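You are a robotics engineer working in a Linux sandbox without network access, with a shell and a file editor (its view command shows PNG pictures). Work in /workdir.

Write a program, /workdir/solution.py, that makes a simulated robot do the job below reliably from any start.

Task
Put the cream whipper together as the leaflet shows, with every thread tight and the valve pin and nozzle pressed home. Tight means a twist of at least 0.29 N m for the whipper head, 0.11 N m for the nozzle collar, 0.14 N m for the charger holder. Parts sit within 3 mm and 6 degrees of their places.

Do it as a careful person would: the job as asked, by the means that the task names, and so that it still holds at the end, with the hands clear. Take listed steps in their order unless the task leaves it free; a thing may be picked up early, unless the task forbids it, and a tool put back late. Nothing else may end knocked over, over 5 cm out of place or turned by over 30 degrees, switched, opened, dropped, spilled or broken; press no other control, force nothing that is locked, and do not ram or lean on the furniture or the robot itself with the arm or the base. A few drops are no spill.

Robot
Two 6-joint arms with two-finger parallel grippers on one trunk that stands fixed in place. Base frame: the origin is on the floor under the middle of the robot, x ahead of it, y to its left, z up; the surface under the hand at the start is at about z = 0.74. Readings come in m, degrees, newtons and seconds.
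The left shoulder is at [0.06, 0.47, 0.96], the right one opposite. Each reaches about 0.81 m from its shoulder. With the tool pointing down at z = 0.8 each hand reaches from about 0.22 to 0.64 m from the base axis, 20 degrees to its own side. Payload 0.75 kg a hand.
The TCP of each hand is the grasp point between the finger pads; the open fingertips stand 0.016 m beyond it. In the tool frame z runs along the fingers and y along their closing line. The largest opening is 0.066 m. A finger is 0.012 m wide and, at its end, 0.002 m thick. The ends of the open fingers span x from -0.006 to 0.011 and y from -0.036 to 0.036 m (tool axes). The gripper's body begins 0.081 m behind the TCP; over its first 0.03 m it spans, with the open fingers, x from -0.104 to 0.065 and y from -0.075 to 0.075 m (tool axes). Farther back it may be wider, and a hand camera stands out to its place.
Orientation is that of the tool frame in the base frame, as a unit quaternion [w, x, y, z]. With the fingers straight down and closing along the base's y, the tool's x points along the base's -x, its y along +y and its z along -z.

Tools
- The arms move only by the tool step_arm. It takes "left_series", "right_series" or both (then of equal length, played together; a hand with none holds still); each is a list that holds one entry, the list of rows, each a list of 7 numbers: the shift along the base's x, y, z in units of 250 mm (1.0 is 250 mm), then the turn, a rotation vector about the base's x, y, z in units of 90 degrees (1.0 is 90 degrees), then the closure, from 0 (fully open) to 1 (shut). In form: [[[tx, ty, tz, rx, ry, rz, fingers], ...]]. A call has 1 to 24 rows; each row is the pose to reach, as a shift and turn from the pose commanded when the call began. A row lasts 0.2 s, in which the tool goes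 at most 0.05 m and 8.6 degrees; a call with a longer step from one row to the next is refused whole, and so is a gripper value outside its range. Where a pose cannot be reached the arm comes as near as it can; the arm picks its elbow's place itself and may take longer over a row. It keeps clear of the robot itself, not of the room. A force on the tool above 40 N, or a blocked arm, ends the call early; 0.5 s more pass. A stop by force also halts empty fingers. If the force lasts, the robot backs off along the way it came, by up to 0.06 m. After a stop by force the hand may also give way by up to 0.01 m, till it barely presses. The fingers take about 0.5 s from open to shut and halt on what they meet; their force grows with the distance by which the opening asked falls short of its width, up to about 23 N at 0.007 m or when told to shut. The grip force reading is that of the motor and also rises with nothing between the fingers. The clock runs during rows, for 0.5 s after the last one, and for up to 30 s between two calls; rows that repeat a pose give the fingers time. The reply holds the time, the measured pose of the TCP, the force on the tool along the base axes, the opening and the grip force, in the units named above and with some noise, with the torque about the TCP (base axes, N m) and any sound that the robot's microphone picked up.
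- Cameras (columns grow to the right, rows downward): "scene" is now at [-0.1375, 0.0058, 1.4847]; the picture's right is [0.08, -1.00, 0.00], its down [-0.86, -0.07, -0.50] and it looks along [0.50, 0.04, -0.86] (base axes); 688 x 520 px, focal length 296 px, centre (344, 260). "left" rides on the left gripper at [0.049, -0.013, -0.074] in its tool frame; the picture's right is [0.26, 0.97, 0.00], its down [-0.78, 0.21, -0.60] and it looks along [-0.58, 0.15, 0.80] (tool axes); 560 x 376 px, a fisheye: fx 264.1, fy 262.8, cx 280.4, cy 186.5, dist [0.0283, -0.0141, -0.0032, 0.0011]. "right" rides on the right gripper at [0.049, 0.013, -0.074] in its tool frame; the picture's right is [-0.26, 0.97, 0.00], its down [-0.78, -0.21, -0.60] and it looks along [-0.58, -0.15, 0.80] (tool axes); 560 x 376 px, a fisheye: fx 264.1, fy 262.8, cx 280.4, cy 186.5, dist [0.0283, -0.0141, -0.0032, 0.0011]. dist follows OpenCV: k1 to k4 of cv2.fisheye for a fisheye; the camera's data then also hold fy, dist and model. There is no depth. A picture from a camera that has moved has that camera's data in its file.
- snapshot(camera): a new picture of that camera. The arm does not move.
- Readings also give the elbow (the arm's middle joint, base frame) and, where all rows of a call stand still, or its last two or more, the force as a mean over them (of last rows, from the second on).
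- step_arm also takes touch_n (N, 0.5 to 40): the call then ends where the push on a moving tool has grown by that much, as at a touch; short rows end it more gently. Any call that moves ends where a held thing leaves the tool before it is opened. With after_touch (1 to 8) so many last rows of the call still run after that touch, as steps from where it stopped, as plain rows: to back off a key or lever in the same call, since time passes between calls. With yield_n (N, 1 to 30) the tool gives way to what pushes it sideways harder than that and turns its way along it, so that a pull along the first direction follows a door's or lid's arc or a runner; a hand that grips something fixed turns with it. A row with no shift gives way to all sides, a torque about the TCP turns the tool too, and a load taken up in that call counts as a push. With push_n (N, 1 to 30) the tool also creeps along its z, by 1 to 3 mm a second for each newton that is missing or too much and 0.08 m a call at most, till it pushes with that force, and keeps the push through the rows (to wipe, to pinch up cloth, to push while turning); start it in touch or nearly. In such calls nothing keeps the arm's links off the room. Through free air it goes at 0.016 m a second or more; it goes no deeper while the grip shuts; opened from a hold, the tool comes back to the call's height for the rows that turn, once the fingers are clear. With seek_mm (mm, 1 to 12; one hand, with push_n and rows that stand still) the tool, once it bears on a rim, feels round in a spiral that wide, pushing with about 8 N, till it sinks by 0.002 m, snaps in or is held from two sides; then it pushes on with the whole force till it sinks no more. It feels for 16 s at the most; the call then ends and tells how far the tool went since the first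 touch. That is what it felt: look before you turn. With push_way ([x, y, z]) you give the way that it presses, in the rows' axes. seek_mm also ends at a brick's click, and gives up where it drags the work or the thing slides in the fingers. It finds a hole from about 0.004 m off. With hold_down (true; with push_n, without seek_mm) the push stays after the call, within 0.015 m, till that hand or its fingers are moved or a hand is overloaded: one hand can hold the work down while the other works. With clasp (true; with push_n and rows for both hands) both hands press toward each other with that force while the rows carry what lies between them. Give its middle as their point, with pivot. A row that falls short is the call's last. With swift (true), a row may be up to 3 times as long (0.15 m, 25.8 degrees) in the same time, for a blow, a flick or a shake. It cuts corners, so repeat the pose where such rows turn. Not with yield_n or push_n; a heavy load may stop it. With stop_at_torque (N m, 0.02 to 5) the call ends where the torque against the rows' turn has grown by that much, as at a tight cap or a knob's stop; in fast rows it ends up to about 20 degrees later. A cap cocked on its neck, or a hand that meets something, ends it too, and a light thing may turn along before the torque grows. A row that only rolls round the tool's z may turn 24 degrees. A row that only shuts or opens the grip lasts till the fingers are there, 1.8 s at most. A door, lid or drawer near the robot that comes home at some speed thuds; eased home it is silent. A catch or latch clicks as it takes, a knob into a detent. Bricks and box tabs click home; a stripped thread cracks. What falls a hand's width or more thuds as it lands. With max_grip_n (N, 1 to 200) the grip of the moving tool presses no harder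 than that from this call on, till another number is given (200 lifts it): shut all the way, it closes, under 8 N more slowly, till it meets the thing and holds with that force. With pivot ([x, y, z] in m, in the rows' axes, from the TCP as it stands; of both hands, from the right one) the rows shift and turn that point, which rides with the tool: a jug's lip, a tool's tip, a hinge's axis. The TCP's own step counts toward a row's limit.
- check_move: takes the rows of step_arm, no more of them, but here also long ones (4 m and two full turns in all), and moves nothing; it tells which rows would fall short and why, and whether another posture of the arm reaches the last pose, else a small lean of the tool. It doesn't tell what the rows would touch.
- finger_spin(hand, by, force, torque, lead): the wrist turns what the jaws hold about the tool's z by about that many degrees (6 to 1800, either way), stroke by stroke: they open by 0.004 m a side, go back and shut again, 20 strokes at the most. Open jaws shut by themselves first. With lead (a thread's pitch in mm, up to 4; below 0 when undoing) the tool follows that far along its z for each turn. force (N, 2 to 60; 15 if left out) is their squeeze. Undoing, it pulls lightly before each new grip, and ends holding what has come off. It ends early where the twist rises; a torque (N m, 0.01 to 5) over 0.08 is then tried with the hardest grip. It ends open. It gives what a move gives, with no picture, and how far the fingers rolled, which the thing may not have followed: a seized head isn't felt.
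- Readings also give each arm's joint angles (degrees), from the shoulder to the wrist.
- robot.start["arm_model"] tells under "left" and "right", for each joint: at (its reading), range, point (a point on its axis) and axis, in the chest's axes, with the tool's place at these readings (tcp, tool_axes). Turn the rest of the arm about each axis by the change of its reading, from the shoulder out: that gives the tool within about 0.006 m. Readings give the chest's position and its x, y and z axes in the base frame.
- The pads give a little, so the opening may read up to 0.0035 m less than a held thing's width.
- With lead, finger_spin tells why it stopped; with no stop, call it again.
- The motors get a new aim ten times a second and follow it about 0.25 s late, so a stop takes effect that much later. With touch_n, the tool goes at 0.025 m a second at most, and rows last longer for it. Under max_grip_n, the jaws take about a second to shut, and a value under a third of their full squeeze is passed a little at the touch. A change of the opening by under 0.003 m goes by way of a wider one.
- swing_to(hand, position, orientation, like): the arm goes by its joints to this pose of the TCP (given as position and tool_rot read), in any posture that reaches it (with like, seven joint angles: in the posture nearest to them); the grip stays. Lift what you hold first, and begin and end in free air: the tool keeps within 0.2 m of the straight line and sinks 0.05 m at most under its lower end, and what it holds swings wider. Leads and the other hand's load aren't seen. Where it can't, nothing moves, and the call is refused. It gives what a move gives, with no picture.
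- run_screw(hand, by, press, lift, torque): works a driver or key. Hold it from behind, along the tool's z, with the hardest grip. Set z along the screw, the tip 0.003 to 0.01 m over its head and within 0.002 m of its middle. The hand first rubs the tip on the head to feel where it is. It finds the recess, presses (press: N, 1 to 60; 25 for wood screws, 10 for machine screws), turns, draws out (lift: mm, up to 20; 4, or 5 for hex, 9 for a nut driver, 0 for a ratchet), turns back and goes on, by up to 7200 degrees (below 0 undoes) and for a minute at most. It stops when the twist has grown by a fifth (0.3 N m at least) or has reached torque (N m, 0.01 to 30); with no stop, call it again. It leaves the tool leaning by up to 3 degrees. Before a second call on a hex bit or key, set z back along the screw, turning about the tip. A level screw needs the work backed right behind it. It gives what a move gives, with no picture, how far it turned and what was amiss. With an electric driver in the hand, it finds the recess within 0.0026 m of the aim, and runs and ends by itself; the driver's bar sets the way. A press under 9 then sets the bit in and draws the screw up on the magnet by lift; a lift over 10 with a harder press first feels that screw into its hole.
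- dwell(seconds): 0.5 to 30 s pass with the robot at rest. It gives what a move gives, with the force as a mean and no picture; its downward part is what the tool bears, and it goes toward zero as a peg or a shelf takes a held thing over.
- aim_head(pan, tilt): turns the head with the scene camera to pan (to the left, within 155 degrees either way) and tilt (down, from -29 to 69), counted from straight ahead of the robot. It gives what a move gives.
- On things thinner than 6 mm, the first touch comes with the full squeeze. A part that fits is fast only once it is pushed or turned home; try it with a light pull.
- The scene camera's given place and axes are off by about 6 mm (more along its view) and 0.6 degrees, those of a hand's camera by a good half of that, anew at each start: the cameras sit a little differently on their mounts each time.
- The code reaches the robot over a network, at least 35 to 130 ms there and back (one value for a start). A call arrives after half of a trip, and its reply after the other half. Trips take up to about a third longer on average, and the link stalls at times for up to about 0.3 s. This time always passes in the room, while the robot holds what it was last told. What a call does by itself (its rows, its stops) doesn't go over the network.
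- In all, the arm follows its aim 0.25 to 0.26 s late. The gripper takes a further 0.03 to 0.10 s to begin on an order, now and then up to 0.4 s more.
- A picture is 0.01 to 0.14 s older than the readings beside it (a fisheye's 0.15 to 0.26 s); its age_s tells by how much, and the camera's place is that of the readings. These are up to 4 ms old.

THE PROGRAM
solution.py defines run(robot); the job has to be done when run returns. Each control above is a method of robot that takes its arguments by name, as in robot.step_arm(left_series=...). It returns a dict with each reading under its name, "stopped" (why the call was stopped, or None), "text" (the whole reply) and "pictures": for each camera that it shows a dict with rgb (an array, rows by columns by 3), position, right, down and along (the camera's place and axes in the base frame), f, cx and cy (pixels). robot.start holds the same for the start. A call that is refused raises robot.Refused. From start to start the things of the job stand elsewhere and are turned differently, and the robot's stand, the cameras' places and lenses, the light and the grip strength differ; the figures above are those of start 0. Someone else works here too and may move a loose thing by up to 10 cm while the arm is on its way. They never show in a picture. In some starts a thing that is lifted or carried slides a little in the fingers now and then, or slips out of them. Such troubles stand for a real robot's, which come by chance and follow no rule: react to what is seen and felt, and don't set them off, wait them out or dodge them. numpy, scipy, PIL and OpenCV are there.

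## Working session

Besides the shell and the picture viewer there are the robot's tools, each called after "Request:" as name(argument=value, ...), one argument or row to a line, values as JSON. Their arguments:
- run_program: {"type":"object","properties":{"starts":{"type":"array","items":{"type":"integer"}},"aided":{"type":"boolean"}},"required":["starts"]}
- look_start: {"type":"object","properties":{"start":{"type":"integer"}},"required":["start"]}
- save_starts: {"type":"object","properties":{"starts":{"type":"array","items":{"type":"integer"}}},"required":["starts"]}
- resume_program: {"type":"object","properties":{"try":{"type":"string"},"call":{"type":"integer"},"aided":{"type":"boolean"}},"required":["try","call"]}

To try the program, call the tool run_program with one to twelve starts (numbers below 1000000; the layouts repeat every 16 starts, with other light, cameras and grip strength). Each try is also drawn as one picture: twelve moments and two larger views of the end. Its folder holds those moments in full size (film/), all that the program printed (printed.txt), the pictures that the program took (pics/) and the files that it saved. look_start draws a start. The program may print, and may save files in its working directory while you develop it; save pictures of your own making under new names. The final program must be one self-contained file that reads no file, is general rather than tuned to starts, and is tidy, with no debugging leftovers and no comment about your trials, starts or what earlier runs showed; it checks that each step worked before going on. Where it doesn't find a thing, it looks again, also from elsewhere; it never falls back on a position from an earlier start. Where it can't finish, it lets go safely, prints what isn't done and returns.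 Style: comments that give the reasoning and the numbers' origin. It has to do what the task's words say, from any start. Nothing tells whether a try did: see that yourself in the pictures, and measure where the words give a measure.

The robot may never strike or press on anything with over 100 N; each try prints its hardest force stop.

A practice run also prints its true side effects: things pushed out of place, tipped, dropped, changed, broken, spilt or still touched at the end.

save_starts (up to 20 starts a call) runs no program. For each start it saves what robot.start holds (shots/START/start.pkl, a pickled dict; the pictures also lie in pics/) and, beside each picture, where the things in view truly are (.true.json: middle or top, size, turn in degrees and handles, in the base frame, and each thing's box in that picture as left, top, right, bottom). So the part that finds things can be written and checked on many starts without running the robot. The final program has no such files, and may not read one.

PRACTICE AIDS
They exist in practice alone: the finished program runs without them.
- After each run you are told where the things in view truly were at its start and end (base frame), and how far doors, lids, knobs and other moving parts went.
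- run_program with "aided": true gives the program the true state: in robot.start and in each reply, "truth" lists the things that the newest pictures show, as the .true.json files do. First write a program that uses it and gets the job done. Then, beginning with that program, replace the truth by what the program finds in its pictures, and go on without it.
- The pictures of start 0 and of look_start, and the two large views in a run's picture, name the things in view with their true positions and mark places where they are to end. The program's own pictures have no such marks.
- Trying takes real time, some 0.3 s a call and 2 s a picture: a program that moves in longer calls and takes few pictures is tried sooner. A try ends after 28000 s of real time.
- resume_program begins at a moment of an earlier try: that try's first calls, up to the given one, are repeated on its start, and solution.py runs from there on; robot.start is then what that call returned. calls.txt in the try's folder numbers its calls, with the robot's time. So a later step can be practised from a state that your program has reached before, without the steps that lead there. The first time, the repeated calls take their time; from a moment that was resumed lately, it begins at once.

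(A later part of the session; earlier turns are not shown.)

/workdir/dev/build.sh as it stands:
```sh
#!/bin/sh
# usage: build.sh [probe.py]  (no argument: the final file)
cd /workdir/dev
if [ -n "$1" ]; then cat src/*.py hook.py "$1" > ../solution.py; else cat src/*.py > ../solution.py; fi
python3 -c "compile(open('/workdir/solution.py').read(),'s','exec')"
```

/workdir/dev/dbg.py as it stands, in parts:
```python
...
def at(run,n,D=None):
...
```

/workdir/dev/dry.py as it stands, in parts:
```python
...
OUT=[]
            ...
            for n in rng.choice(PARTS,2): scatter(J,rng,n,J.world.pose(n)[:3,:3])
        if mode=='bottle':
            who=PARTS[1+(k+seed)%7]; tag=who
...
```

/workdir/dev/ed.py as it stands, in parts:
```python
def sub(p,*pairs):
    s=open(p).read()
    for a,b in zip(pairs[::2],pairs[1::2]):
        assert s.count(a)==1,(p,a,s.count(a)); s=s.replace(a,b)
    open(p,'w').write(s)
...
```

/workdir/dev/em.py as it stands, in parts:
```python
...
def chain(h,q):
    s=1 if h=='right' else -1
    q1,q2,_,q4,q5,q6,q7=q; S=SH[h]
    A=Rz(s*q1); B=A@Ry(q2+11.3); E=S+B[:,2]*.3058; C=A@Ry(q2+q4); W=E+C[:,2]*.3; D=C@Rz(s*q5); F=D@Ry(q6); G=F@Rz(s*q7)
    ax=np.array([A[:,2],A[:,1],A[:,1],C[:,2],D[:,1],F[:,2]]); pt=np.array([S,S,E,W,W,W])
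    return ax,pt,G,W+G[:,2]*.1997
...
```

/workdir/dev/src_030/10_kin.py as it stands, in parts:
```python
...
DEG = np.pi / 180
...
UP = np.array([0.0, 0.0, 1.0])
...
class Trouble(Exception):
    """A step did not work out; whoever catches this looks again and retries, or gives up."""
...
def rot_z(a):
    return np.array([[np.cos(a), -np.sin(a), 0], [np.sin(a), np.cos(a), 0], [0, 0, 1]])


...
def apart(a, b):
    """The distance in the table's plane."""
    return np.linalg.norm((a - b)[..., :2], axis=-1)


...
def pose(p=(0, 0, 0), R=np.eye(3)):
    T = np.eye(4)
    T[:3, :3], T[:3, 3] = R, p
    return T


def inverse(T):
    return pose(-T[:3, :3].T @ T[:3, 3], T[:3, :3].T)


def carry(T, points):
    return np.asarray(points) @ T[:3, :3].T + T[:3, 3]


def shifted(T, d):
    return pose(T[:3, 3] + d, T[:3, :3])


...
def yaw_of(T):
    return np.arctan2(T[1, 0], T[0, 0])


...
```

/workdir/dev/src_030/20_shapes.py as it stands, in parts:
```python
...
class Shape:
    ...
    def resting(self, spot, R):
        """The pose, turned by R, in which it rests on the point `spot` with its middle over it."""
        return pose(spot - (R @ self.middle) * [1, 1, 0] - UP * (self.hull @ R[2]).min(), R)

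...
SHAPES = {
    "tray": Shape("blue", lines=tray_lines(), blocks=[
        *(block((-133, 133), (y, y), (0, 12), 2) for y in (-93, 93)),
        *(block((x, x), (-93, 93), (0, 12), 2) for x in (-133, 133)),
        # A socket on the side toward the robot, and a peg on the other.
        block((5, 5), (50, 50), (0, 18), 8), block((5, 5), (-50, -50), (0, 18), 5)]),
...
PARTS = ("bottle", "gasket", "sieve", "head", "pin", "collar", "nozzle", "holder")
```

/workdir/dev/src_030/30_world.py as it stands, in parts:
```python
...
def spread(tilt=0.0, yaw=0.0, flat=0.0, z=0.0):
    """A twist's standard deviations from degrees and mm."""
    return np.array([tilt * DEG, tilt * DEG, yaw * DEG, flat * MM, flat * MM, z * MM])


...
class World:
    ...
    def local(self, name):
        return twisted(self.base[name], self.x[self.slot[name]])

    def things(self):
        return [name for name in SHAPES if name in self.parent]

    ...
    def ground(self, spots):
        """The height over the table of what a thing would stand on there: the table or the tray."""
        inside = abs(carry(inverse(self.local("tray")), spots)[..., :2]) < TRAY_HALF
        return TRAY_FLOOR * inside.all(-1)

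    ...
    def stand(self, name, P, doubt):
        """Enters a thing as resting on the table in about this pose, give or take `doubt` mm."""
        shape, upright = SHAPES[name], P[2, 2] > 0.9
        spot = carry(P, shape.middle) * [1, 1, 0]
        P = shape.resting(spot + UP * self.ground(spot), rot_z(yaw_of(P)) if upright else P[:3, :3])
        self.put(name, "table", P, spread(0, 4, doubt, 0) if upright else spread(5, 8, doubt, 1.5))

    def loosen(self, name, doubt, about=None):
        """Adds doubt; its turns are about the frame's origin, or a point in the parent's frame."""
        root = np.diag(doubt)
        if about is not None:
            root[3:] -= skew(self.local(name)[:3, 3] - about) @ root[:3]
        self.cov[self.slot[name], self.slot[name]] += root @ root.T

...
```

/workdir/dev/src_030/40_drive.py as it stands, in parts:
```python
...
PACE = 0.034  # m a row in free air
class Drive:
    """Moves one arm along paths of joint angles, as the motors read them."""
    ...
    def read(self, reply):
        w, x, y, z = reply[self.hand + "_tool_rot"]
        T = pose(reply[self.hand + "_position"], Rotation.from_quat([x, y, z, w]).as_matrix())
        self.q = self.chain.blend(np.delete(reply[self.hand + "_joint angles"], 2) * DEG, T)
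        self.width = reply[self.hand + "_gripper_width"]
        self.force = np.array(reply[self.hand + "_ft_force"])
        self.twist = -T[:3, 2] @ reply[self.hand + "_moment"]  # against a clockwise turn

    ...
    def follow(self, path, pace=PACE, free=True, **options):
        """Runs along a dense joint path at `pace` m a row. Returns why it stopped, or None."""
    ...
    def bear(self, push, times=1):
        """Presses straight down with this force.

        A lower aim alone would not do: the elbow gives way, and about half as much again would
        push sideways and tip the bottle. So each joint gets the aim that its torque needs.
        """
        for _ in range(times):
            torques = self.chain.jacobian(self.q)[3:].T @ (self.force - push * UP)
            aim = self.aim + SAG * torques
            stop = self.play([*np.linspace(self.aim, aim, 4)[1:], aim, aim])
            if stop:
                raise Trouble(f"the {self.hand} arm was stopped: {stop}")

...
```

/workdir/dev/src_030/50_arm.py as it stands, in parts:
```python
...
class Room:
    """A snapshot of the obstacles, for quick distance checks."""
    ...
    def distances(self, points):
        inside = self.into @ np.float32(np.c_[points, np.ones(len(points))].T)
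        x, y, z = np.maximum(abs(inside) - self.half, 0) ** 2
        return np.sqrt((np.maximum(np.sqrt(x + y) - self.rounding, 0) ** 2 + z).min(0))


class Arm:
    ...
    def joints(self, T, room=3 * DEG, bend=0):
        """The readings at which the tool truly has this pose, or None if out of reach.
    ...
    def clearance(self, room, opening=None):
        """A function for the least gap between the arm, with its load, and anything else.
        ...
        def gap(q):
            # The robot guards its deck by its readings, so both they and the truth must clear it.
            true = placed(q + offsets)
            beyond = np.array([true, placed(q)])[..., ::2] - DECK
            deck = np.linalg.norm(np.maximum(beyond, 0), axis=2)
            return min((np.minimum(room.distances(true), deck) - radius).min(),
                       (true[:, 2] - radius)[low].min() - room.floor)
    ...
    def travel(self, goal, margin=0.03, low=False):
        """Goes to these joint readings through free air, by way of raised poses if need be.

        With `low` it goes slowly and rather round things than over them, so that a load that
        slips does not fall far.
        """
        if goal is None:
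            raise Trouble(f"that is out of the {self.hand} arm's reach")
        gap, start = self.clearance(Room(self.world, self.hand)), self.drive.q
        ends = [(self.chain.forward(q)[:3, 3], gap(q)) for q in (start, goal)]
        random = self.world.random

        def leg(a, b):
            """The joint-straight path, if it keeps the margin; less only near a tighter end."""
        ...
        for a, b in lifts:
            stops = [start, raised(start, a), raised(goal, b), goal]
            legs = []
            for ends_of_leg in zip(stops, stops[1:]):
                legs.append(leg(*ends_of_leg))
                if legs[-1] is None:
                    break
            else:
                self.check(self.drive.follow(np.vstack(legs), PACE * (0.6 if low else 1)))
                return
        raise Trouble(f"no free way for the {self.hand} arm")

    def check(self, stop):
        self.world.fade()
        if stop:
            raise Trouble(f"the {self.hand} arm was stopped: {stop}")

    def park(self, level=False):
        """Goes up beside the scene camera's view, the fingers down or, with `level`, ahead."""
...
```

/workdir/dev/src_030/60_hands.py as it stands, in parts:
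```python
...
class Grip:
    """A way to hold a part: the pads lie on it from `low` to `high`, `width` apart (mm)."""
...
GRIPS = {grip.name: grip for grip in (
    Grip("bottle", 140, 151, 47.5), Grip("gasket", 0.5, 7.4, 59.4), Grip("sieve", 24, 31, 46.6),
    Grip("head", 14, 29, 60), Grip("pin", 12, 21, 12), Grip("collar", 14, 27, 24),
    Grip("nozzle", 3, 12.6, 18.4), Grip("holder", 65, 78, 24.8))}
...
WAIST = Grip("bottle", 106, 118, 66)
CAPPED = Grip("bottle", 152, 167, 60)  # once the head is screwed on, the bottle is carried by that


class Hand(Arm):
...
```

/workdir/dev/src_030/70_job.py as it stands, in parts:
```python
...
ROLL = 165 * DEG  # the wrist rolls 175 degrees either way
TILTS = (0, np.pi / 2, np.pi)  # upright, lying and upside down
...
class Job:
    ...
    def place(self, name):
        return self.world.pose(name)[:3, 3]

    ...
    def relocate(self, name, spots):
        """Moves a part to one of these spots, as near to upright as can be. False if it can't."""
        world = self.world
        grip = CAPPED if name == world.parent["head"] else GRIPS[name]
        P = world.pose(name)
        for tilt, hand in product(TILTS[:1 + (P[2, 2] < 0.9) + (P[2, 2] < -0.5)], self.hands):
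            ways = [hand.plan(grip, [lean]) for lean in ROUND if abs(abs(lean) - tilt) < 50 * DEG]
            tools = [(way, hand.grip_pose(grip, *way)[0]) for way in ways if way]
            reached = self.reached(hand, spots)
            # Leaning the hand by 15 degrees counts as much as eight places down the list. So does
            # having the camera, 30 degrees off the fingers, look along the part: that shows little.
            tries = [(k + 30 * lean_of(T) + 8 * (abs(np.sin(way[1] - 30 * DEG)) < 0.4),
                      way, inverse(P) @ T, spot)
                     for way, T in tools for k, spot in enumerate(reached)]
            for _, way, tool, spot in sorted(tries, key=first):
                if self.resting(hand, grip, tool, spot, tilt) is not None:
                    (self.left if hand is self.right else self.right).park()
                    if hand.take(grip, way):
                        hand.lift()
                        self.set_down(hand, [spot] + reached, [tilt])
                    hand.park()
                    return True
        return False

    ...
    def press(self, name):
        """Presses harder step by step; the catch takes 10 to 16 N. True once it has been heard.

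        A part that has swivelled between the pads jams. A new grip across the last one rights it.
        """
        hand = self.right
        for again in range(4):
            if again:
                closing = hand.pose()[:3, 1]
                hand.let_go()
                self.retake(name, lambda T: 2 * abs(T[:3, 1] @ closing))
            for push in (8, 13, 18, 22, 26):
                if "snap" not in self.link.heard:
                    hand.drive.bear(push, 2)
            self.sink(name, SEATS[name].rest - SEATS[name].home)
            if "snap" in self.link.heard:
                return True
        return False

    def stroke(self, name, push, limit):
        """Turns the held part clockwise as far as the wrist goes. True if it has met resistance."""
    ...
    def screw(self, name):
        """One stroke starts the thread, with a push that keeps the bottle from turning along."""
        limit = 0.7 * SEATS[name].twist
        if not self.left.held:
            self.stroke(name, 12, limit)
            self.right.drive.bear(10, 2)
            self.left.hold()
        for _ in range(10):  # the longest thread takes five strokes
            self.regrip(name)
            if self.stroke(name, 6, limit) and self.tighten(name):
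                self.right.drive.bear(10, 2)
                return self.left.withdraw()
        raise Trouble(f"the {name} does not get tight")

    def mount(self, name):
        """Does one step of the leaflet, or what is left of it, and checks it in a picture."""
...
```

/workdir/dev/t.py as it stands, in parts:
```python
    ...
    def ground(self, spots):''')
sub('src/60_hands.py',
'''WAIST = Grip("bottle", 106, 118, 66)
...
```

```bash
cd /workdir/dev; export OMP_NUM_THREADS=1 OPENBLAS_NUM_THREADS=1; grep -n -B2 -A2 "no free way" ../runs/030_start81/notes.txt ../runs/030_start82/notes.txt | cut -c1-220; cat > /tmp/b81.py <<'E'
exec(open('/workdir/dev/dbg.py').read())
import re
for run in ('030_start81','030_start82'):
    n=[int(l.split()[0]) for l in open('/workdir/runs/%s/notes.txt'%run) if 'no free way' in l][0]
    D,J,W,p=at(run,n); L=D['log']
    for hh,d in J.link.drives.items():
        for f in L[:n][::-1]:
            if 'left_position' in f['r']: d.read(f['r']); break
    h=J.left; T=h.pose()
    print(run,n,'bottle in tool',carry(inverse(T),W.pose('bottle')[:3,3]+WAIST.middle)*1000,'q',h.drive.q/DEG,'right yaw',yaw_of(J.right.pose())/DEG)
    room=Room(W,'left'); gap=h.clearance(room)
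    print(' gap',gap(h.drive.q)*1000)
    for nm in W.things():
        print('  ',nm,'%.1f'%(1000*h.clearance(Room(W,'left',[nm]))(h.drive.q)),end='')
    print()
    for sh in ([0,0,.01],[0,0,.025],[0,0,.05],[0,0,.08],[0,0,.12]):
        q=h.joints(shifted(T,np.array(sh)),0); print('   up',sh[2],None if q is None else round(gap(q)*1000,1),end='')
    print()
    for b in (.02,.04,.06,.08):
        q=h.joints(shifted(T,-b*T[:3,2]),0); print('   back',b,None if q is None else round(gap(q)*1000,1),end='')
    print()
E
python3 /tmp/b81.py
```

```text
../runs/030_start81/notes.txt-136-285 136s 29m   stroke True -145:-0.23 F [1.5 2.6 1.3] [ 342 -134  900] t0 y117
../runs/030_start81/notes.txt-137-298 137s 30m   tighten True -145:0.03 -145:0.20 -145:0.40 -144:0.46 -143:0.55 -140:0.29 -138:0.29 -136:0.32 -136:0.39 -134:0.39 -133:0.52 -132:0.59 -132:-0.00
../runs/030_start81/notes.txt:138:303 138s 30m TROUBLE no free way for the left arm @ mount screw withdraw park travel
../runs/030_start81/notes.txt-139-313 139s 31m survey
../runs/030_start81/notes.txt-140-341 146s 33m    tray est[418 129 746] t0 true[410 130 749] t0 y-90
--
../runs/030_start82/notes.txt-131-273 104s 26m   stroke True -66:0.09 23:0.05 69:-0.28 F [0.  1.  0.5] [ 315 -131  901] t0 y82
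../runs/030_start82/notes.txt-132-280 104s 26m   tighten True 69:-0.08 69:0.18 69:0.39 70:0.46 71:0.52 72:0.59 72:0.05
../runs/030_start82/notes.txt:133:285 106s 27m TROUBLE no free way for the left arm @ mount screw withdraw park travel
../runs/030_start82/notes.txt-134-294 106s 28m survey
../runs/030_start82/notes.txt-135-322 113s 29m    tray est[461  30 747] t0 true[460  30 749] t0 y-90
--
../runs/030_start82/notes.txt-161-371 128s 34m   stroke True -148:-0.17 F [-0.7  1.3  2.1] [ 317 -136  900] t0 y141
../runs/030_start82/notes.txt-162-384 128s 35m   tighten True -148:0.08 -148:0.26 -148:0.47 -148:0.63 -143:0.24 -142:0.29 -141:0.41 -139:0.30 -139:0.40 -137:0.48 -136:0.52 -135:0.59 -135:0.04
../runs/030_start82/notes.txt:163:389 129s 36m TROUBLE no free way for the left arm @ mount screw withdraw park travel
../runs/030_start82/notes.txt-164-399 130s 37m survey
../runs/030_start82/notes.txt-165-427 137s 38m    tray est[461  31 746] t0 true[460  30 749] t0 y-90
030_start81 303 bottle in tool [ 3.92  1.5  77.17] q [ 46.59  51.95  91.7  -54.26 -65.27  30.44] right yaw 0.8880658566944072
 gap 26.991290971636772
   tray 27.0   leaflet 27.0   bottle 27.0   gasket 27.0   sieve 27.0   head 27.0   pin 27.0   collar 27.0   nozzle 27.0   holder 29.2
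   up 0.01 19.7   up 0.025 6.2   up 0.05 0.0   up 0.08 0.0   up 0.12 0.0
   back 0.02 7.5   back 0.04 1.1   back 0.06 1.1   back 0.08 1.1
030_start82 285 bottle in tool [ 5.86  0.44 74.23] q [ 53.65  47.71 103.55 -36.84 -67.51  18.28] right yaw 156.08464559693314
 gap 26.63550153374672
   tray 26.6   leaflet 26.6   bottle 26.6   gasket 26.6   sieve 26.6   head 26.6   pin 26.6   collar 27.8   nozzle 26.6   holder 26.6
   up 0.01 20.5   up 0.025 7.1   up 0.05 0.0   up 0.08 0.0   up 0.12 0.0
   back 0.02 11.5   back 0.04 11.1   back 0.06 10.9   back 0.08 11.7
```

```bash
cd /workdir/dev; export OMP_NUM_THREADS=1 OPENBLAS_NUM_THREADS=1; cat ed.py; cat > /tmp/e1.py <<'E'
from ed import *
sub('50_arm','''                self.check(self.drive.follow(np.vstack(legs), PACE * (0.6 if low else 1)))
                return
        raise Trouble(f"no free way for the {self.hand} arm")
''','''                return self.check(self.drive.follow(np.vstack(legs), PACE * (0.6 if low else 1)))
        if margin < 0.015:
            raise Trouble(f"no free way for the {self.hand} arm")
        self.travel(goal, 0.6 * margin, low)
''')
sub('50_arm','''        With `low` it goes slowly and rather round things than over them, so that a load that
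        slips does not fall far.
''','''        The margin is cut, down to 11 mm, where no way is wide enough. With `low` it goes slowly
        and rather round things than over them, so that a load that slips does not fall far.
''')
sub('40_drive','''        push sideways and tip the bottle. So each joint gets the aim that its torque needs.
        """
        for _ in range(times):
''','''        push sideways and tip the bottle. So each joint gets the aim that its torque needs, up to
        so many `times`, since what is pressed on gives a little.
        """
        for again in range(times):
            if again and abs(self.force[2] - push) < 1.5:
                break
''')
sub('60_hands','''CAPPED = Grip("bottle", 152, 167, 60)  # once the head is screwed on, the bottle is carried by that
''','''CAPPED = Grip("bottle", 152, 167, 60)  # once the head is screwed on, the bottle is carried by that
CONE = Grip("nozzle", 17, 25, 17.2)  # this keeps leaning fingertips above the tray's rim
''')
sub('70_job','''        grip = CAPPED if name == world.parent["head"] else GRIPS[name]
        P = world.pose(name)
        for tilt, hand in product(TILTS[:1 + (P[2, 2] < 0.9) + (P[2, 2] < -0.5)], self.hands):
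''','''        grips = [CAPPED if name == world.parent["head"] else GRIPS[name]]
        P = world.pose(name)
        tilts = TILTS[:1 + (P[2, 2] < 0.9) + (P[2, 2] < -0.5)]
        for tilt, grip, hand in product(tilts, grips + [CONE] * (name == "nozzle"), self.hands):
''')
sub('70_job','''        drive.bear(push, 2)
        start, stop = drive.q[5], None
        while not stop and drive.q[5] < ROLL - 25 * DEG:
''','''        drive.bear(push, 2)
        start, stop = drive.q[5], None
        while not stop and drive.q[5] < ROLL - 25 * DEG:
            if not self.left.held and drive.force[2] < push - 1.5:
                drive.bear(push, 3)
''')
sub('70_job','''            self.stroke(name, 12, limit)
            self.right.drive.bear(10, 2)
''','''            self.stroke(name, 12, limit)
            # If it has turned along a little all the same, that was about the part's axis.
            self.world.loosen("bottle", spread(yaw=10), self.place(name))
            self.right.drive.bear(10, 2)
''')
E
PYTHONPATH=. python3 /tmp/e1.py; diff -r src src_030 | head -80
cat >> /tmp/b81.py <<'E'
    import time
    Drive.follow=lambda s,path,*a,**k:(print('  path',len(path),'min gap %.0f'%(1000*min(gap(q) for q in path))),setattr(s,'q',path[-1]))[1]
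    Drive.swing=lambda s,q:None
    t=time.time(); h.park(); print('  ok',time.time()-t)
E
python3 /tmp/b81.py | grep -E "path|ok"
```

```text
def sub(p,*pairs):
    s=open(p).read()
    for a,b in zip(pairs[::2],pairs[1::2]):
        assert s.count(a)==1,(p,a,s.count(a)); s=s.replace(a,b)
    open(p,'w').write(s)
def span(p,a,b,new):
    s=open(p).read(); i=s.index(a); j=s.index(b,i) if b else len(s); open(p,'w').write(s[:i]+new+s[j:])
  path 170 min gap 27
  ok 0.7143261432647705
  path 349 min gap 23
  ok 1.542799472808838Traceback (most recent call last):
  File "/tmp/e1.py", line 2, in <module>
    sub('50_arm','''                self.check(self.drive.follow(np.vstack(legs), PACE * (0.6 if low else 1)))
    ~~~^^^^^^^^^^^^^^^^^^^^^^^^^^^^^^^^^^^^^^^^^^^^^^^^^^^^^^^^^^^^^^^^^^^^^^^^^^^^^^^^^^^^^^^^^^^^^^^^^^^^^^^
                    return
                    ^^^^^^
    ...<4 lines>...
            self.travel(goal, 0.6 * margin, low)
            ^^^^^^^^^^^^^^^^^^^^^^^^^^^^^^^^^^^^
    ''')
    ^^^^
  File "/workdir/dev/ed.py", line 2, in sub
    s=open(p).read()
      ~~~~^^^
FileNotFoundError: [Errno 2] No such file or directory: '50_arm'
```

```bash
cd /workdir/dev; export OMP_NUM_THREADS=1 OPENBLAS_NUM_THREADS=1; sed -i -E "s/^sub\('([0-9]+_[a-z]+)'/sub('src\/\1.py'/" /tmp/e1.py; PYTHONPATH=. python3 /tmp/e1.py; diff -r src src_030 | grep -c '^[<>]'; python3 /tmp/b81.py | grep -E "path|ok"
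cat > /tmp/a86.py <<'E'
exec(open('/workdir/dev/dry.py').read().split("if __name__")[0])
D,J,W,p=at('030_start85',488)
for n in ('nozzle','holder'):
    J.mount(n)
print(OUT)
E
python3 /tmp/a86.py 2>&1 | tail -5
```

```text
28
  path 170 min gap 27
  ok 1.0323529243469238
  path 349 min gap 23
  ok 1.9376165866851807
['h39/11', 'noz', 'h44/26', 'hol', 'h34/36', 'hol']
```

```bash
cd /workdir/dev; export OMP_NUM_THREADS=1 OPENBLAS_NUM_THREADS=1; python3 - <<'E'
from ed import *
sub('dry.py',"        if mode=='bottle':","""        if mode=='rand':
            W=J.world
            for n in PARTS:
                P0=W.local(n)
                for _ in range(3000):
                    c=P0[:3,3]*[1,1,0]+np.r_[rng.uniform(-.07,.07,2),0]
                    P=SHAPES[n].resting(c+UP*W.ground(c),rot_z(rng.uniform(0,6.28))@P0[:3,:3]); pts=carry(W.pose('table')@P,SHAPES[n].hull); pts=np.vstack([pts,pts.mean(0)])
                    rim=Room(W,'left',[m for m in W.things() if m!='tray']).distances(pts).min()
                    if c[0]>J.front+.04 and rim>.0005 and (rim<.008 or rng.random()<.3) and Room(W,'left',[n,'tray']).distances(pts).min()>.02 and min(apart(c,h.chain.shoulder) for h in J.hands)<.64: W.stand(n,P,0); break
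        if mode=='bottle':""")
E
(python3 dry.py rand 1 0 1 2 3 4 5 6 7 8 9 10 11 12 13 14 15 > /tmp/r1.txt 2>&1 &) ; python3 dry.py plain 3 0 1 2 3 4 5 6 7 8 9 10 11 12 13 14 15 > /tmp/p3.txt 2>&1; sleep 30; cut -c1-200 /tmp/p3.txt; echo; cut -c1-250 /tmp/r1.txt
```

```text
0  ok | h27/7 bot h78/56 gas [ 0.4  -0.15] h40/41 sie h33/35 hea h40/7 pinL h29/3 pin h40/13 col h40/35 hol | 41s deck 8
1  ok | h145/39 gas [ 0.34 -0.13] h40/22 sie h44/23 hea h42/36 col h28/12 hol | 40s deck 6
2  ok | h39/24 bot h39/19 gas [ 0.34 -0.15] h39/25 sie h25/5 col | 26s deck 20
3  ok | [ 0.31 -0.19] h44/16 sie h44/22 pin h36/40 col h50/16 noz h38/18 hol | 17s deck 3
4  ok | h32/18 bot h40/14 gas h40/16 gas [ 0.35 -0.18] h43/41 col h40/29 noz | 18s deck 6
5  ok | h25/13 bot h38/15 gas [ 0.32 -0.06] h47/29 sie h69/23 hea h25/3 col h43/18 noz h43/27 hol h38/32 hol | 32s deck 40
6  ok | h40/35 gas [ 0.34 -0.12] h42/42 sie h25/10 col h40/28 noz h42/41 hol | 17s deck 18
7  ok | h25/4 bot h79/35 gas [ 0.32 -0.19] h44/27 col h48/30 hol | 16s deck 13
8  ok | h25/3 bot h43/16 gas h40/11 gas h74/29 gas [ 0.33 -0.19] h42/28 sie h137/35 hea h25/8 hol | 19s deck 28
9  ok | h25/3 bot h42/18 gas [ 0.42 -0.14] h45/47 sie h256/69 hea h48/43 pin | 24s deck 15
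10  ok | h42/50 gas [ 0.43 -0.15] h47/35 sie h41/34 hea h40/32 pin h70/21 col h40/35 noz h39/20 hol | 33s deck 26
11  ok | h33/14 bot h79/35 gas h37/21 gas [ 0.34 -0.18] h40/21 hol h40/25 hea h27/20 pinL h33/4 pin h28/28 noz | 24s deck 34
12  ok | h26/6 bot h40/14 gas [ 0.37 -0.14] h44/23 hea | 20s deck 16
13  ok | h53/47 gas [ 0.33 -0.08] h48/42 sie h42/16 hea h142/45 hea h44/22 pin h26/8 noz h44/25 hol h39/35 hol | 29s deck 8
14  ok | h58/26 bot h75/40 gas [ 0.29 -0.2 ] h42/45 sie h44/29 hea h40/13 col h42/47 hol | 26s deck 12
15  ok | h27/6 bot h43/18 gas h145/33 gas [ 0.37 -0.17] h43/23 sie h75/24 sie h72/22 hea h47/13 col h42/48 hol | 30s deck 2

0  FAIL pin [0.43 0.06 0.75] bot [ 0.39 -0.16]: neither hand can move the pin @ mount fetch shift | h25/8 bot h86/58 gas [ 0.38 -0.16] h145/60 sie h39/25 hea h25/8 col | 33s deck 27
1  ok | h25/6 bot h107/45 gas [ 0.29 -0.19] h105/35 sie h75/39 hol h39/17 hea h34/40 col | 28s deck 15
2  ok | h44/36 bot h42/17 gas [ 0.37 -0.15] h25/5 sie h76/21 sie h25/3 col | 35s deck 31
3  ok | [ 0.37 -0.17] h54/22 sie h44/19 pin h43/38 col h40/18 noz h27/20 hol | 20s deck 2
4  ok | h26/13 bot h40/11 gas h189/41 gas [ 0.35 -0.18] h41/43 col h40/33 noz | 19s deck 14
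5  ok | h25/4 bot h44/16 gas [ 0.37 -0.1 ] h54/30 sie h39/10 hea h145/41 hea h145/38 noz h43/27 hol h138/45 hol | 50s deck 29
6  ok | h25/5 bot h40/28 gas [ 0.35 -0.15] h39/57 sie h27/6 col h41/36 noz h41/43 hol | 20s deck 31
7  ok | h35/34 gas [ 0.35 -0.18] h75/29 sie h43/25 col h41/30 hol | 26s deck 16
8  ok | h25/6 bot h45/36 gas [ 0.33 -0.19] h42/27 sie h49/25 hea | 18s deck 40
9  ok | h27/9 bot h43/21 gas [ 0.42 -0.14] h43/38 sie h75/32 hea h40/36 pin | 22s deck 14
10  ok | h26/6 bot h43/34 gas [ 0.41 -0.14] h45/37 sie h40/27 hea h36/35 pin h60/34 col h40/29 noz h35/21 hol | 30s deck 5
11  FAIL pin [0.36 0.19 0.75] bot [ 0.38 -0.13]: neither hand can move the pin @ mount fetch shift | h26/8 bot h45/43 gas h195/51 gas [ 0.38 -0.13] h196/54 hol h38/28 hea h40/26 noz | 20s deck 31
12  ok | [ 0.37 -0.11] h43/20 hea | 19s deck 33
13  ok | h81/36 gas h197/56 gas [ 0.33 -0.13] h46/34 sie h41/15 hea h198/56 hea h104/24 pin h44/35 hol | 38s deck 40
14  ok | h37/22 bot h70/26 gas [ 0.33 -0.16] h46/33 sie h32/26 hea h76/20 col h40/41 hol | 25s deck 11
15  ok | h25/3 bot h33/11 gas [ 0.42 -0.14] h45/47 sie h255/60 hea h42/49 hol | 28s deck 13
```

```bash
cd /workdir/dev; cp -r src src_031; ./build.sh e0.py; awk 'length>100' src/*.py | wc -l
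```

```text
0
```

Request:
run_program(
  starts=[92,93,94,95,96,97,98,99,100,101,102,103],
  aided=true,
)

```text
start 92: the program ran to its end; ended at 1658 s after 818 calls; force stops 0; side effects: none; picture: runs/031_start92/film.png
truly, at the start (base frame, m): whipper bottle middle [0.301, -0.149, 0.816], turned -129.0 degrees; neck gasket middle [0.362, 0.114, 0.748], turned 75.0 degrees; neck sieve middle [0.411, 0.015, 0.76], turned -52.0 degrees; whipper head middle [0.529, 0.097, 0.762], turned -79.0 degrees; valve pin middle [0.342, -0.265, 0.751], turned -176.0 degrees; nozzle collar middle [0.28, -0.054, 0.763], turned -119.0 degrees; piping nozzle middle [0.309, -0.251, 0.755], turned -18.0 degrees; charger holder middle [0.434, -0.247, 0.783], turned -22.0 degrees; cream whipper parts tray middle [0.347, 0.061, 0.749], turned -86.0 degrees; cream whipper leaflet middle [0.579, -0.189, 0.873], turned -92.0 degrees
truly, at the end (base frame, m): whipper bottle middle [0.343, -0.136, 0.816], turned -86.0 degrees; neck gasket middle [0.343, -0.136, 0.874], turned 59.0 degrees; whipper head middle [0.34, -0.138, 0.9], turned 129.0 degrees; nozzle collar middle [0.352, -0.147, 0.93], turned -92.0 degrees; piping nozzle middle [0.352, -0.147, 0.954], turned -11.0 degrees; charger holder middle [0.333, -0.124, 0.954], turned 171.0 degrees
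head: the head is not where it was
head: the head is not where it was
The cream whipper is assembled.

start 93: the program ran to its end; ended at 1821 s after 900 calls; force stops 0; side effects: none; picture: runs/031_start93/film.png
truly, at the start (base frame, m): whipper bottle middle [0.326, -0.075, 0.816], turned 89.0 degrees; neck gasket middle [0.265, 0.328, 0.744], turned 164.0 degrees; neck sieve middle [0.511, 0.311, 0.756], turned 14.0 degrees; whipper head middle [0.335, 0.209, 0.766], turned 82.0 degrees; valve pin middle [0.431, 0.152, 0.755], turned 32.0 degrees; nozzle collar middle [0.44, -0.069, 0.76], turned 99.0 degrees; piping nozzle middle [0.283, 0.112, 0.759], turned -124.0 degrees; charger holder middle [0.484, 0.215, 0.783], turned -14.0 degrees; cream whipper leaflet middle [0.575, -0.039, 0.873], turned -89.0 degrees; cream whipper parts tray middle [0.36, 0.13, 0.749], turned -90.0 degrees
truly, at the end (base frame, m): whipper bottle middle [0.312, -0.078, 0.816], turned 123.0 degrees; neck gasket middle [0.312, -0.078, 0.874], turned -178.0 degrees; whipper head middle [0.31, -0.08, 0.9], turned 135.0 degrees; nozzle collar middle [0.322, -0.088, 0.93], turned -3.0 degrees; piping nozzle middle [0.322, -0.088, 0.954], turned -179.0 degrees; charger holder middle [0.301, -0.067, 0.954], turned 36.0 degrees
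head: the head is not where it was
The cream whipper is assembled.

start 94: the program ran to its end; ended at 1208 s after 596 calls; force stops 0; side effects: none; picture: runs/031_start94/film.png
truly, at the start (base frame, m): whipper bottle middle [0.447, -0.022, 0.816], turned -154.0 degrees; neck gasket middle [0.399, 0.262, 0.748], turned -165.0 degrees; neck sieve middle [0.298, 0.359, 0.756], turned 115.0 degrees; whipper head middle [0.412, 0.101, 0.766], turned -174.0 degrees; valve pin middle [0.446, -0.098, 0.751], turned -127.0 degrees; nozzle collar middle [0.341, 0.083, 0.763], turned 158.0 degrees; piping nozzle middle [0.367, -0.107, 0.755], turned 10.0 degrees; charger holder middle [0.624, 0.21, 0.783], turned 44.0 degrees; cream whipper parts tray middle [0.392, 0.204, 0.749], turned -87.0 degrees; cream whipper leaflet middle [0.63, -0.146, 0.873], turned -88.0 degrees
truly, at the end (base frame, m): whipper bottle middle [0.302, -0.201, 0.816], turned -169.0 degrees; neck gasket middle [0.302, -0.201, 0.874], turned 132.0 degrees; whipper head middle [0.299, -0.2, 0.9], turned 67.0 degrees; nozzle collar middle [0.227, -0.036, 0.76], turned 153.0 degrees; piping nozzle middle [0.367, -0.107, 0.755], turned 10.0 degrees; charger holder middle [0.624, 0.21, 0.783], turned 44.0 degrees; cream whipper parts tray middle [0.392, 0.203, 0.749], turned -87.0 degrees
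collar: the collar is not where it was
collar: not found: collar
collar: not found: collar
collar: not found: collar
collar: not found: collar
collar: not found: collar
collar: not found: collar
collar: not found: collar
Not done: collar, nozzle, holder

start 95: the program ran to its end; ended at 1467 s after 723 calls; force stops 0; side effects: none; picture: runs/031_start95/film.png
truly, at the start (base frame, m): whipper bottle middle [0.434, -0.158, 0.816], turned -14.0 degrees; neck gasket middle [0.438, 0.19, 0.748], turned -149.0 degrees; neck sieve middle [0.407, 0.287, 0.756], turned 12.0 degrees; whipper head middle [0.454, 0.064, 0.766], turned 158.0 degrees; valve pin middle [0.274, -0.037, 0.751], turned -84.0 degrees; nozzle collar middle [0.347, 0.044, 0.763], turned -69.0 degrees; piping nozzle middle [0.359, -0.047, 0.755], turned 52.0 degrees; charger holder middle [0.563, 0.25, 0.783], turned 46.0 degrees; cream whipper parts tray middle [0.41, 0.13, 0.749], turned -90.0 degrees
truly, at the end (base frame, m): whipper bottle middle [0.36, -0.179, 0.816], turned -25.0 degrees; neck gasket middle [0.36, -0.18, 0.874], turned -103.0 degrees; whipper head middle [0.362, -0.18, 0.9], turned -110.0 degrees; nozzle collar middle [0.364, -0.166, 0.93], turned -121.0 degrees; piping nozzle middle [0.364, -0.166, 0.954], turned 39.0 degrees; charger holder middle [0.354, -0.195, 0.954], turned 171.0 degrees
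The cream whipper is assembled.

start 96: the program ran to its end; ended at 1587 s after 828 calls; force stops 0; side effects: none; picture: runs/031_start96/film.png
truly, at the start (base frame, m): whipper bottle middle [0.48, -0.129, 0.816], turned 88.0 degrees; neck gasket middle [0.418, 0.404, 0.744], turned 1.0 degrees; neck sieve middle [0.521, 0.286, 0.76], turned 78.0 degrees; whipper head middle [0.408, 0.238, 0.766], turned -89.0 degrees; valve pin middle [0.385, 0.015, 0.746], turned 5.0 degrees; nozzle collar middle [0.386, 0.087, 0.763], turned -143.0 degrees; piping nozzle middle [0.48, -0.049, 0.755], turned 19.0 degrees; charger holder middle [0.612, 0.21, 0.783], turned -116.0 degrees; cream whipper parts tray middle [0.46, 0.18, 0.749], turned -90.0 degrees; cream whipper leaflet middle [0.704, -0.085, 0.873], turned -98.0 degrees
truly, at the end (base frame, m): whipper bottle middle [0.405, -0.152, 0.816], turned 80.0 degrees; neck gasket middle [0.405, -0.152, 0.874], turned -99.0 degrees; whipper head middle [0.402, -0.151, 0.9], turned 62.0 degrees; nozzle collar middle [0.398, -0.165, 0.93], turned -78.0 degrees; piping nozzle middle [0.398, -0.165, 0.954], turned 17.0 degrees; charger holder middle [0.412, -0.138, 0.954], turned 0.0 degrees
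The cream whipper is assembled.

start 97: the program ran to its end; ended at 1403 s after 707 calls; force stops 0; side effects: none; picture: runs/031_start97/film.png
truly, at the start (base frame, m): whipper bottle middle [0.341, -0.13, 0.816], turned 74.0 degrees; neck gasket middle [0.368, 0.174, 0.748], turned 97.0 degrees; neck sieve middle [0.458, 0.22, 0.76], turned -56.0 degrees; whipper head middle [0.441, 0.036, 0.766], turned -134.0 degrees; valve pin middle [0.263, 0.008, 0.751], turned 65.0 degrees; nozzle collar middle [0.539, 0.224, 0.76], turned -19.0 degrees; piping nozzle middle [0.479, -0.192, 0.755], turned -83.0 degrees; charger holder middle [0.281, 0.103, 0.783], turned 51.0 degrees; cream whipper parts tray middle [0.41, 0.13, 0.749], turned -90.0 degrees; cream whipper leaflet middle [0.645, -0.07, 0.873], turned -85.0 degrees
truly, at the end (base frame, m): whipper bottle middle [0.346, -0.139, 0.816], turned 70.0 degrees; neck gasket middle [0.346, -0.139, 0.874], turned -133.0 degrees; whipper head middle [0.343, -0.14, 0.9], turned 111.0 degrees; nozzle collar middle [0.351, -0.152, 0.93], turned 121.0 degrees; piping nozzle middle [0.351, -0.152, 0.954], turned -68.0 degrees; charger holder middle [0.34, -0.124, 0.954], turned 164.0 degrees
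The cream whipper is assembled.

start 98: the program ran to its end; ended at 1283 s after 630 calls; force stops 0; side effects: none; picture: runs/031_start98/film.png
truly, at the start (base frame, m): whipper bottle middle [0.453, -0.29, 0.816], turned -126.0 degrees; neck gasket middle [0.42, 0.11, 0.748], turned -90.0 degrees; neck sieve middle [0.518, 0.109, 0.76], turned -111.0 degrees; whipper head middle [0.521, -0.178, 0.762], turned -94.0 degrees; valve pin middle [0.295, 0.031, 0.751], turned -149.0 degrees; nozzle collar middle [0.299, 0.077, 0.76], turned 152.0 degrees; piping nozzle middle [0.328, -0.25, 0.755], turned -131.0 degrees; charger holder middle [0.439, -0.166, 0.783], turned -174.0 degrees; cream whipper parts tray middle [0.46, 0.03, 0.749], turned -90.0 degrees
truly, at the end (base frame, m): whipper bottle middle [0.319, -0.137, 0.816], turned -103.0 degrees; neck gasket middle [0.319, -0.138, 0.874], turned 159.0 degrees; whipper head middle [0.316, -0.136, 0.9], turned 79.0 degrees; nozzle collar middle [0.316, -0.151, 0.93], turned -38.0 degrees; piping nozzle middle [0.316, -0.151, 0.954], turned -120.0 degrees; charger holder middle [0.322, -0.121, 0.954], turned -4.0 degrees
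The cream whipper is assembled.

start 99: the program ran to its end; ended at 1332 s after 682 calls; force stops 0; side effects: none; picture: runs/031_start99/film.png
truly, at the start (base frame, m): whipper bottle middle [0.311, -0.193, 0.816], turned 59.0 degrees; neck gasket middle [0.43, -0.039, 0.748], turned 94.0 degrees; neck sieve middle [0.36, 0.099, 0.76], turned -112.0 degrees; whipper head middle [0.434, -0.238, 0.762], turned -94.0 degrees; valve pin middle [0.587, 0.055, 0.751], turned -45.0 degrees; nozzle collar middle [0.52, 0.21, 0.76], turned -7.0 degrees; piping nozzle middle [0.436, 0.091, 0.759], turned 125.0 degrees; charger holder middle [0.308, 0.177, 0.783], turned 145.0 degrees; cream whipper parts tray middle [0.41, 0.03, 0.749], turned -90.0 degrees; cream whipper leaflet middle [0.665, -0.228, 0.873], turned -89.0 degrees
truly, at the end (base frame, m): whipper bottle middle [0.304, -0.193, 0.816], turned 48.0 degrees; neck gasket middle [0.305, -0.193, 0.874], turned 83.0 degrees; whipper head middle [0.301, -0.192, 0.9], turned 74.0 degrees; nozzle collar middle [0.3, -0.206, 0.93], turned 162.0 degrees; piping nozzle middle [0.3, -0.206, 0.954], turned 154.0 degrees; charger holder middle [0.309, -0.177, 0.954], turned -7.0 degrees
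The cream whipper is assembled.

start 100: the program ran to its end; ended at 1338 s after 708 calls; force stops 0; side effects: none; picture: runs/031_start100/film.png
truly, at the start (base frame, m): whipper bottle middle [0.467, -0.193, 0.816], turned 86.0 degrees; neck gasket middle [0.356, 0.18, 0.748], turned 170.0 degrees; neck sieve middle [0.499, -0.057, 0.756], turned 41.0 degrees; whipper head middle [0.339, -0.043, 0.762], turned 108.0 degrees; valve pin middle [0.309, 0.018, 0.751], turned -54.0 degrees; nozzle collar middle [0.432, 0.319, 0.76], turned 149.0 degrees; piping nozzle middle [0.428, 0.197, 0.759], turned 180.0 degrees; charger holder middle [0.459, -0.126, 0.783], turned 147.0 degrees; cream whipper parts tray middle [0.417, 0.134, 0.749], turned -91.0 degrees; cream whipper leaflet middle [0.665, -0.061, 0.873], turned -93.0 degrees
truly, at the end (base frame, m): whipper bottle middle [0.334, -0.178, 0.816], turned 86.0 degrees; neck gasket middle [0.334, -0.178, 0.874], turned 175.0 degrees; whipper head middle [0.336, -0.179, 0.9], turned -129.0 degrees; nozzle collar middle [0.342, -0.167, 0.93], turned -72.0 degrees; piping nozzle middle [0.342, -0.167, 0.954], turned 154.0 degrees; charger holder middle [0.324, -0.19, 0.954], turned -8.0 degrees
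The cream whipper is assembled.

start 101: the program ran to its end; ended at 1472 s after 782 calls; force stops 0; side effects: none; picture: runs/031_start101/film.png
truly, at the start (base frame, m): whipper bottle middle [0.438, -0.112, 0.816], turned 180.0 degrees; neck gasket middle [0.37, 0.21, 0.748], turned -90.0 degrees; neck sieve middle [0.294, 0.31, 0.756], turned -98.0 degrees; whipper head middle [0.444, 0.079, 0.766], turned 17.0 degrees; valve pin middle [0.451, -0.18, 0.751], turned 107.0 degrees; nozzle collar middle [0.346, -0.149, 0.76], turned 161.0 degrees; piping nozzle middle [0.479, 0.009, 0.759], turned 71.0 degrees; charger holder middle [0.519, 0.241, 0.783], turned -92.0 degrees; cream whipper parts tray middle [0.41, 0.13, 0.749], turned -90.0 degrees; cream whipper leaflet middle [0.636, -0.044, 0.873], turned -93.0 degrees
truly, at the end (base frame, m): whipper bottle middle [0.305, -0.061, 0.816], turned -178.0 degrees; neck gasket middle [0.306, -0.061, 0.874], turned -58.0 degrees; whipper head middle [0.308, -0.061, 0.9], turned -90.0 degrees; nozzle collar middle [0.306, -0.047, 0.93], turned -57.0 degrees; piping nozzle middle [0.306, -0.047, 0.954], turned 125.0 degrees; charger holder middle [0.305, -0.077, 0.954], turned 104.0 degrees
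The cream whipper is assembled.

start 102: the program ran to its end; ended at 1388 s after 694 calls; force stops 0; side effects: none; picture: runs/031_start102/film.png
truly, at the start (base frame, m): whipper bottle middle [0.335, -0.122, 0.816], turned 12.0 degrees; neck gasket middle [0.44, 0.277, 0.748], turned 146.0 degrees; neck sieve middle [0.628, 0.253, 0.756], turned -177.0 degrees; whipper head middle [0.442, -0.08, 0.762], turned -13.0 degrees; valve pin middle [0.468, -0.14, 0.751], turned 4.0 degrees; nozzle collar middle [0.544, -0.061, 0.76], turned 75.0 degrees; piping nozzle middle [0.499, 0.177, 0.759], turned 38.0 degrees; charger holder middle [0.433, 0.364, 0.783], turned -95.0 degrees; cream whipper parts tray middle [0.46, 0.18, 0.749], turned -90.0 degrees
truly, at the end (base frame, m): whipper bottle middle [0.334, -0.122, 0.816], turned -9.0 degrees; neck gasket middle [0.335, -0.123, 0.874], turned 66.0 degrees; whipper head middle [0.332, -0.123, 0.9], turned 109.0 degrees; nozzle collar middle [0.339, -0.136, 0.93], turned -84.0 degrees; piping nozzle middle [0.339, -0.136, 0.954], turned -21.0 degrees; charger holder middle [0.329, -0.107, 0.954], turned 8.0 degrees
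The cream whipper is assembled.

start 103: the program ran to its end; ended at 1357 s after 705 calls; force stops 0; side effects: none; picture: runs/031_start103/film.png
truly, at the start (base frame, m): whipper bottle middle [0.316, -0.14, 0.816], turned -7.0 degrees; neck gasket middle [0.29, 0.281, 0.744], turned 24.0 degrees; neck sieve middle [0.308, 0.116, 0.76], turned 172.0 degrees; whipper head middle [0.436, -0.113, 0.762], turned -43.0 degrees; valve pin middle [0.297, -0.063, 0.751], turned 145.0 degrees; nozzle collar middle [0.502, 0.145, 0.76], turned -128.0 degrees; piping nozzle middle [0.364, -0.07, 0.755], turned -19.0 degrees; charger holder middle [0.379, 0.273, 0.783], turned -11.0 degrees; cream whipper parts tray middle [0.36, 0.08, 0.749], turned -90.0 degrees; cream whipper leaflet middle [0.614, -0.146, 0.873], turned -85.0 degrees
truly, at the end (base frame, m): whipper bottle middle [0.318, -0.179, 0.816], turned -34.0 degrees; neck gasket middle [0.317, -0.18, 0.874], turned -34.0 degrees; whipper head middle [0.315, -0.179, 0.9], turned 87.0 degrees; nozzle collar middle [0.317, -0.193, 0.93], turned -10.0 degrees; piping nozzle middle [0.317, -0.193, 0.954], turned -41.0 degrees; charger holder middle [0.318, -0.163, 0.954], turned 26.0 degrees
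gasket: the gasket is not where it was
The cream whipper is assembled.
```

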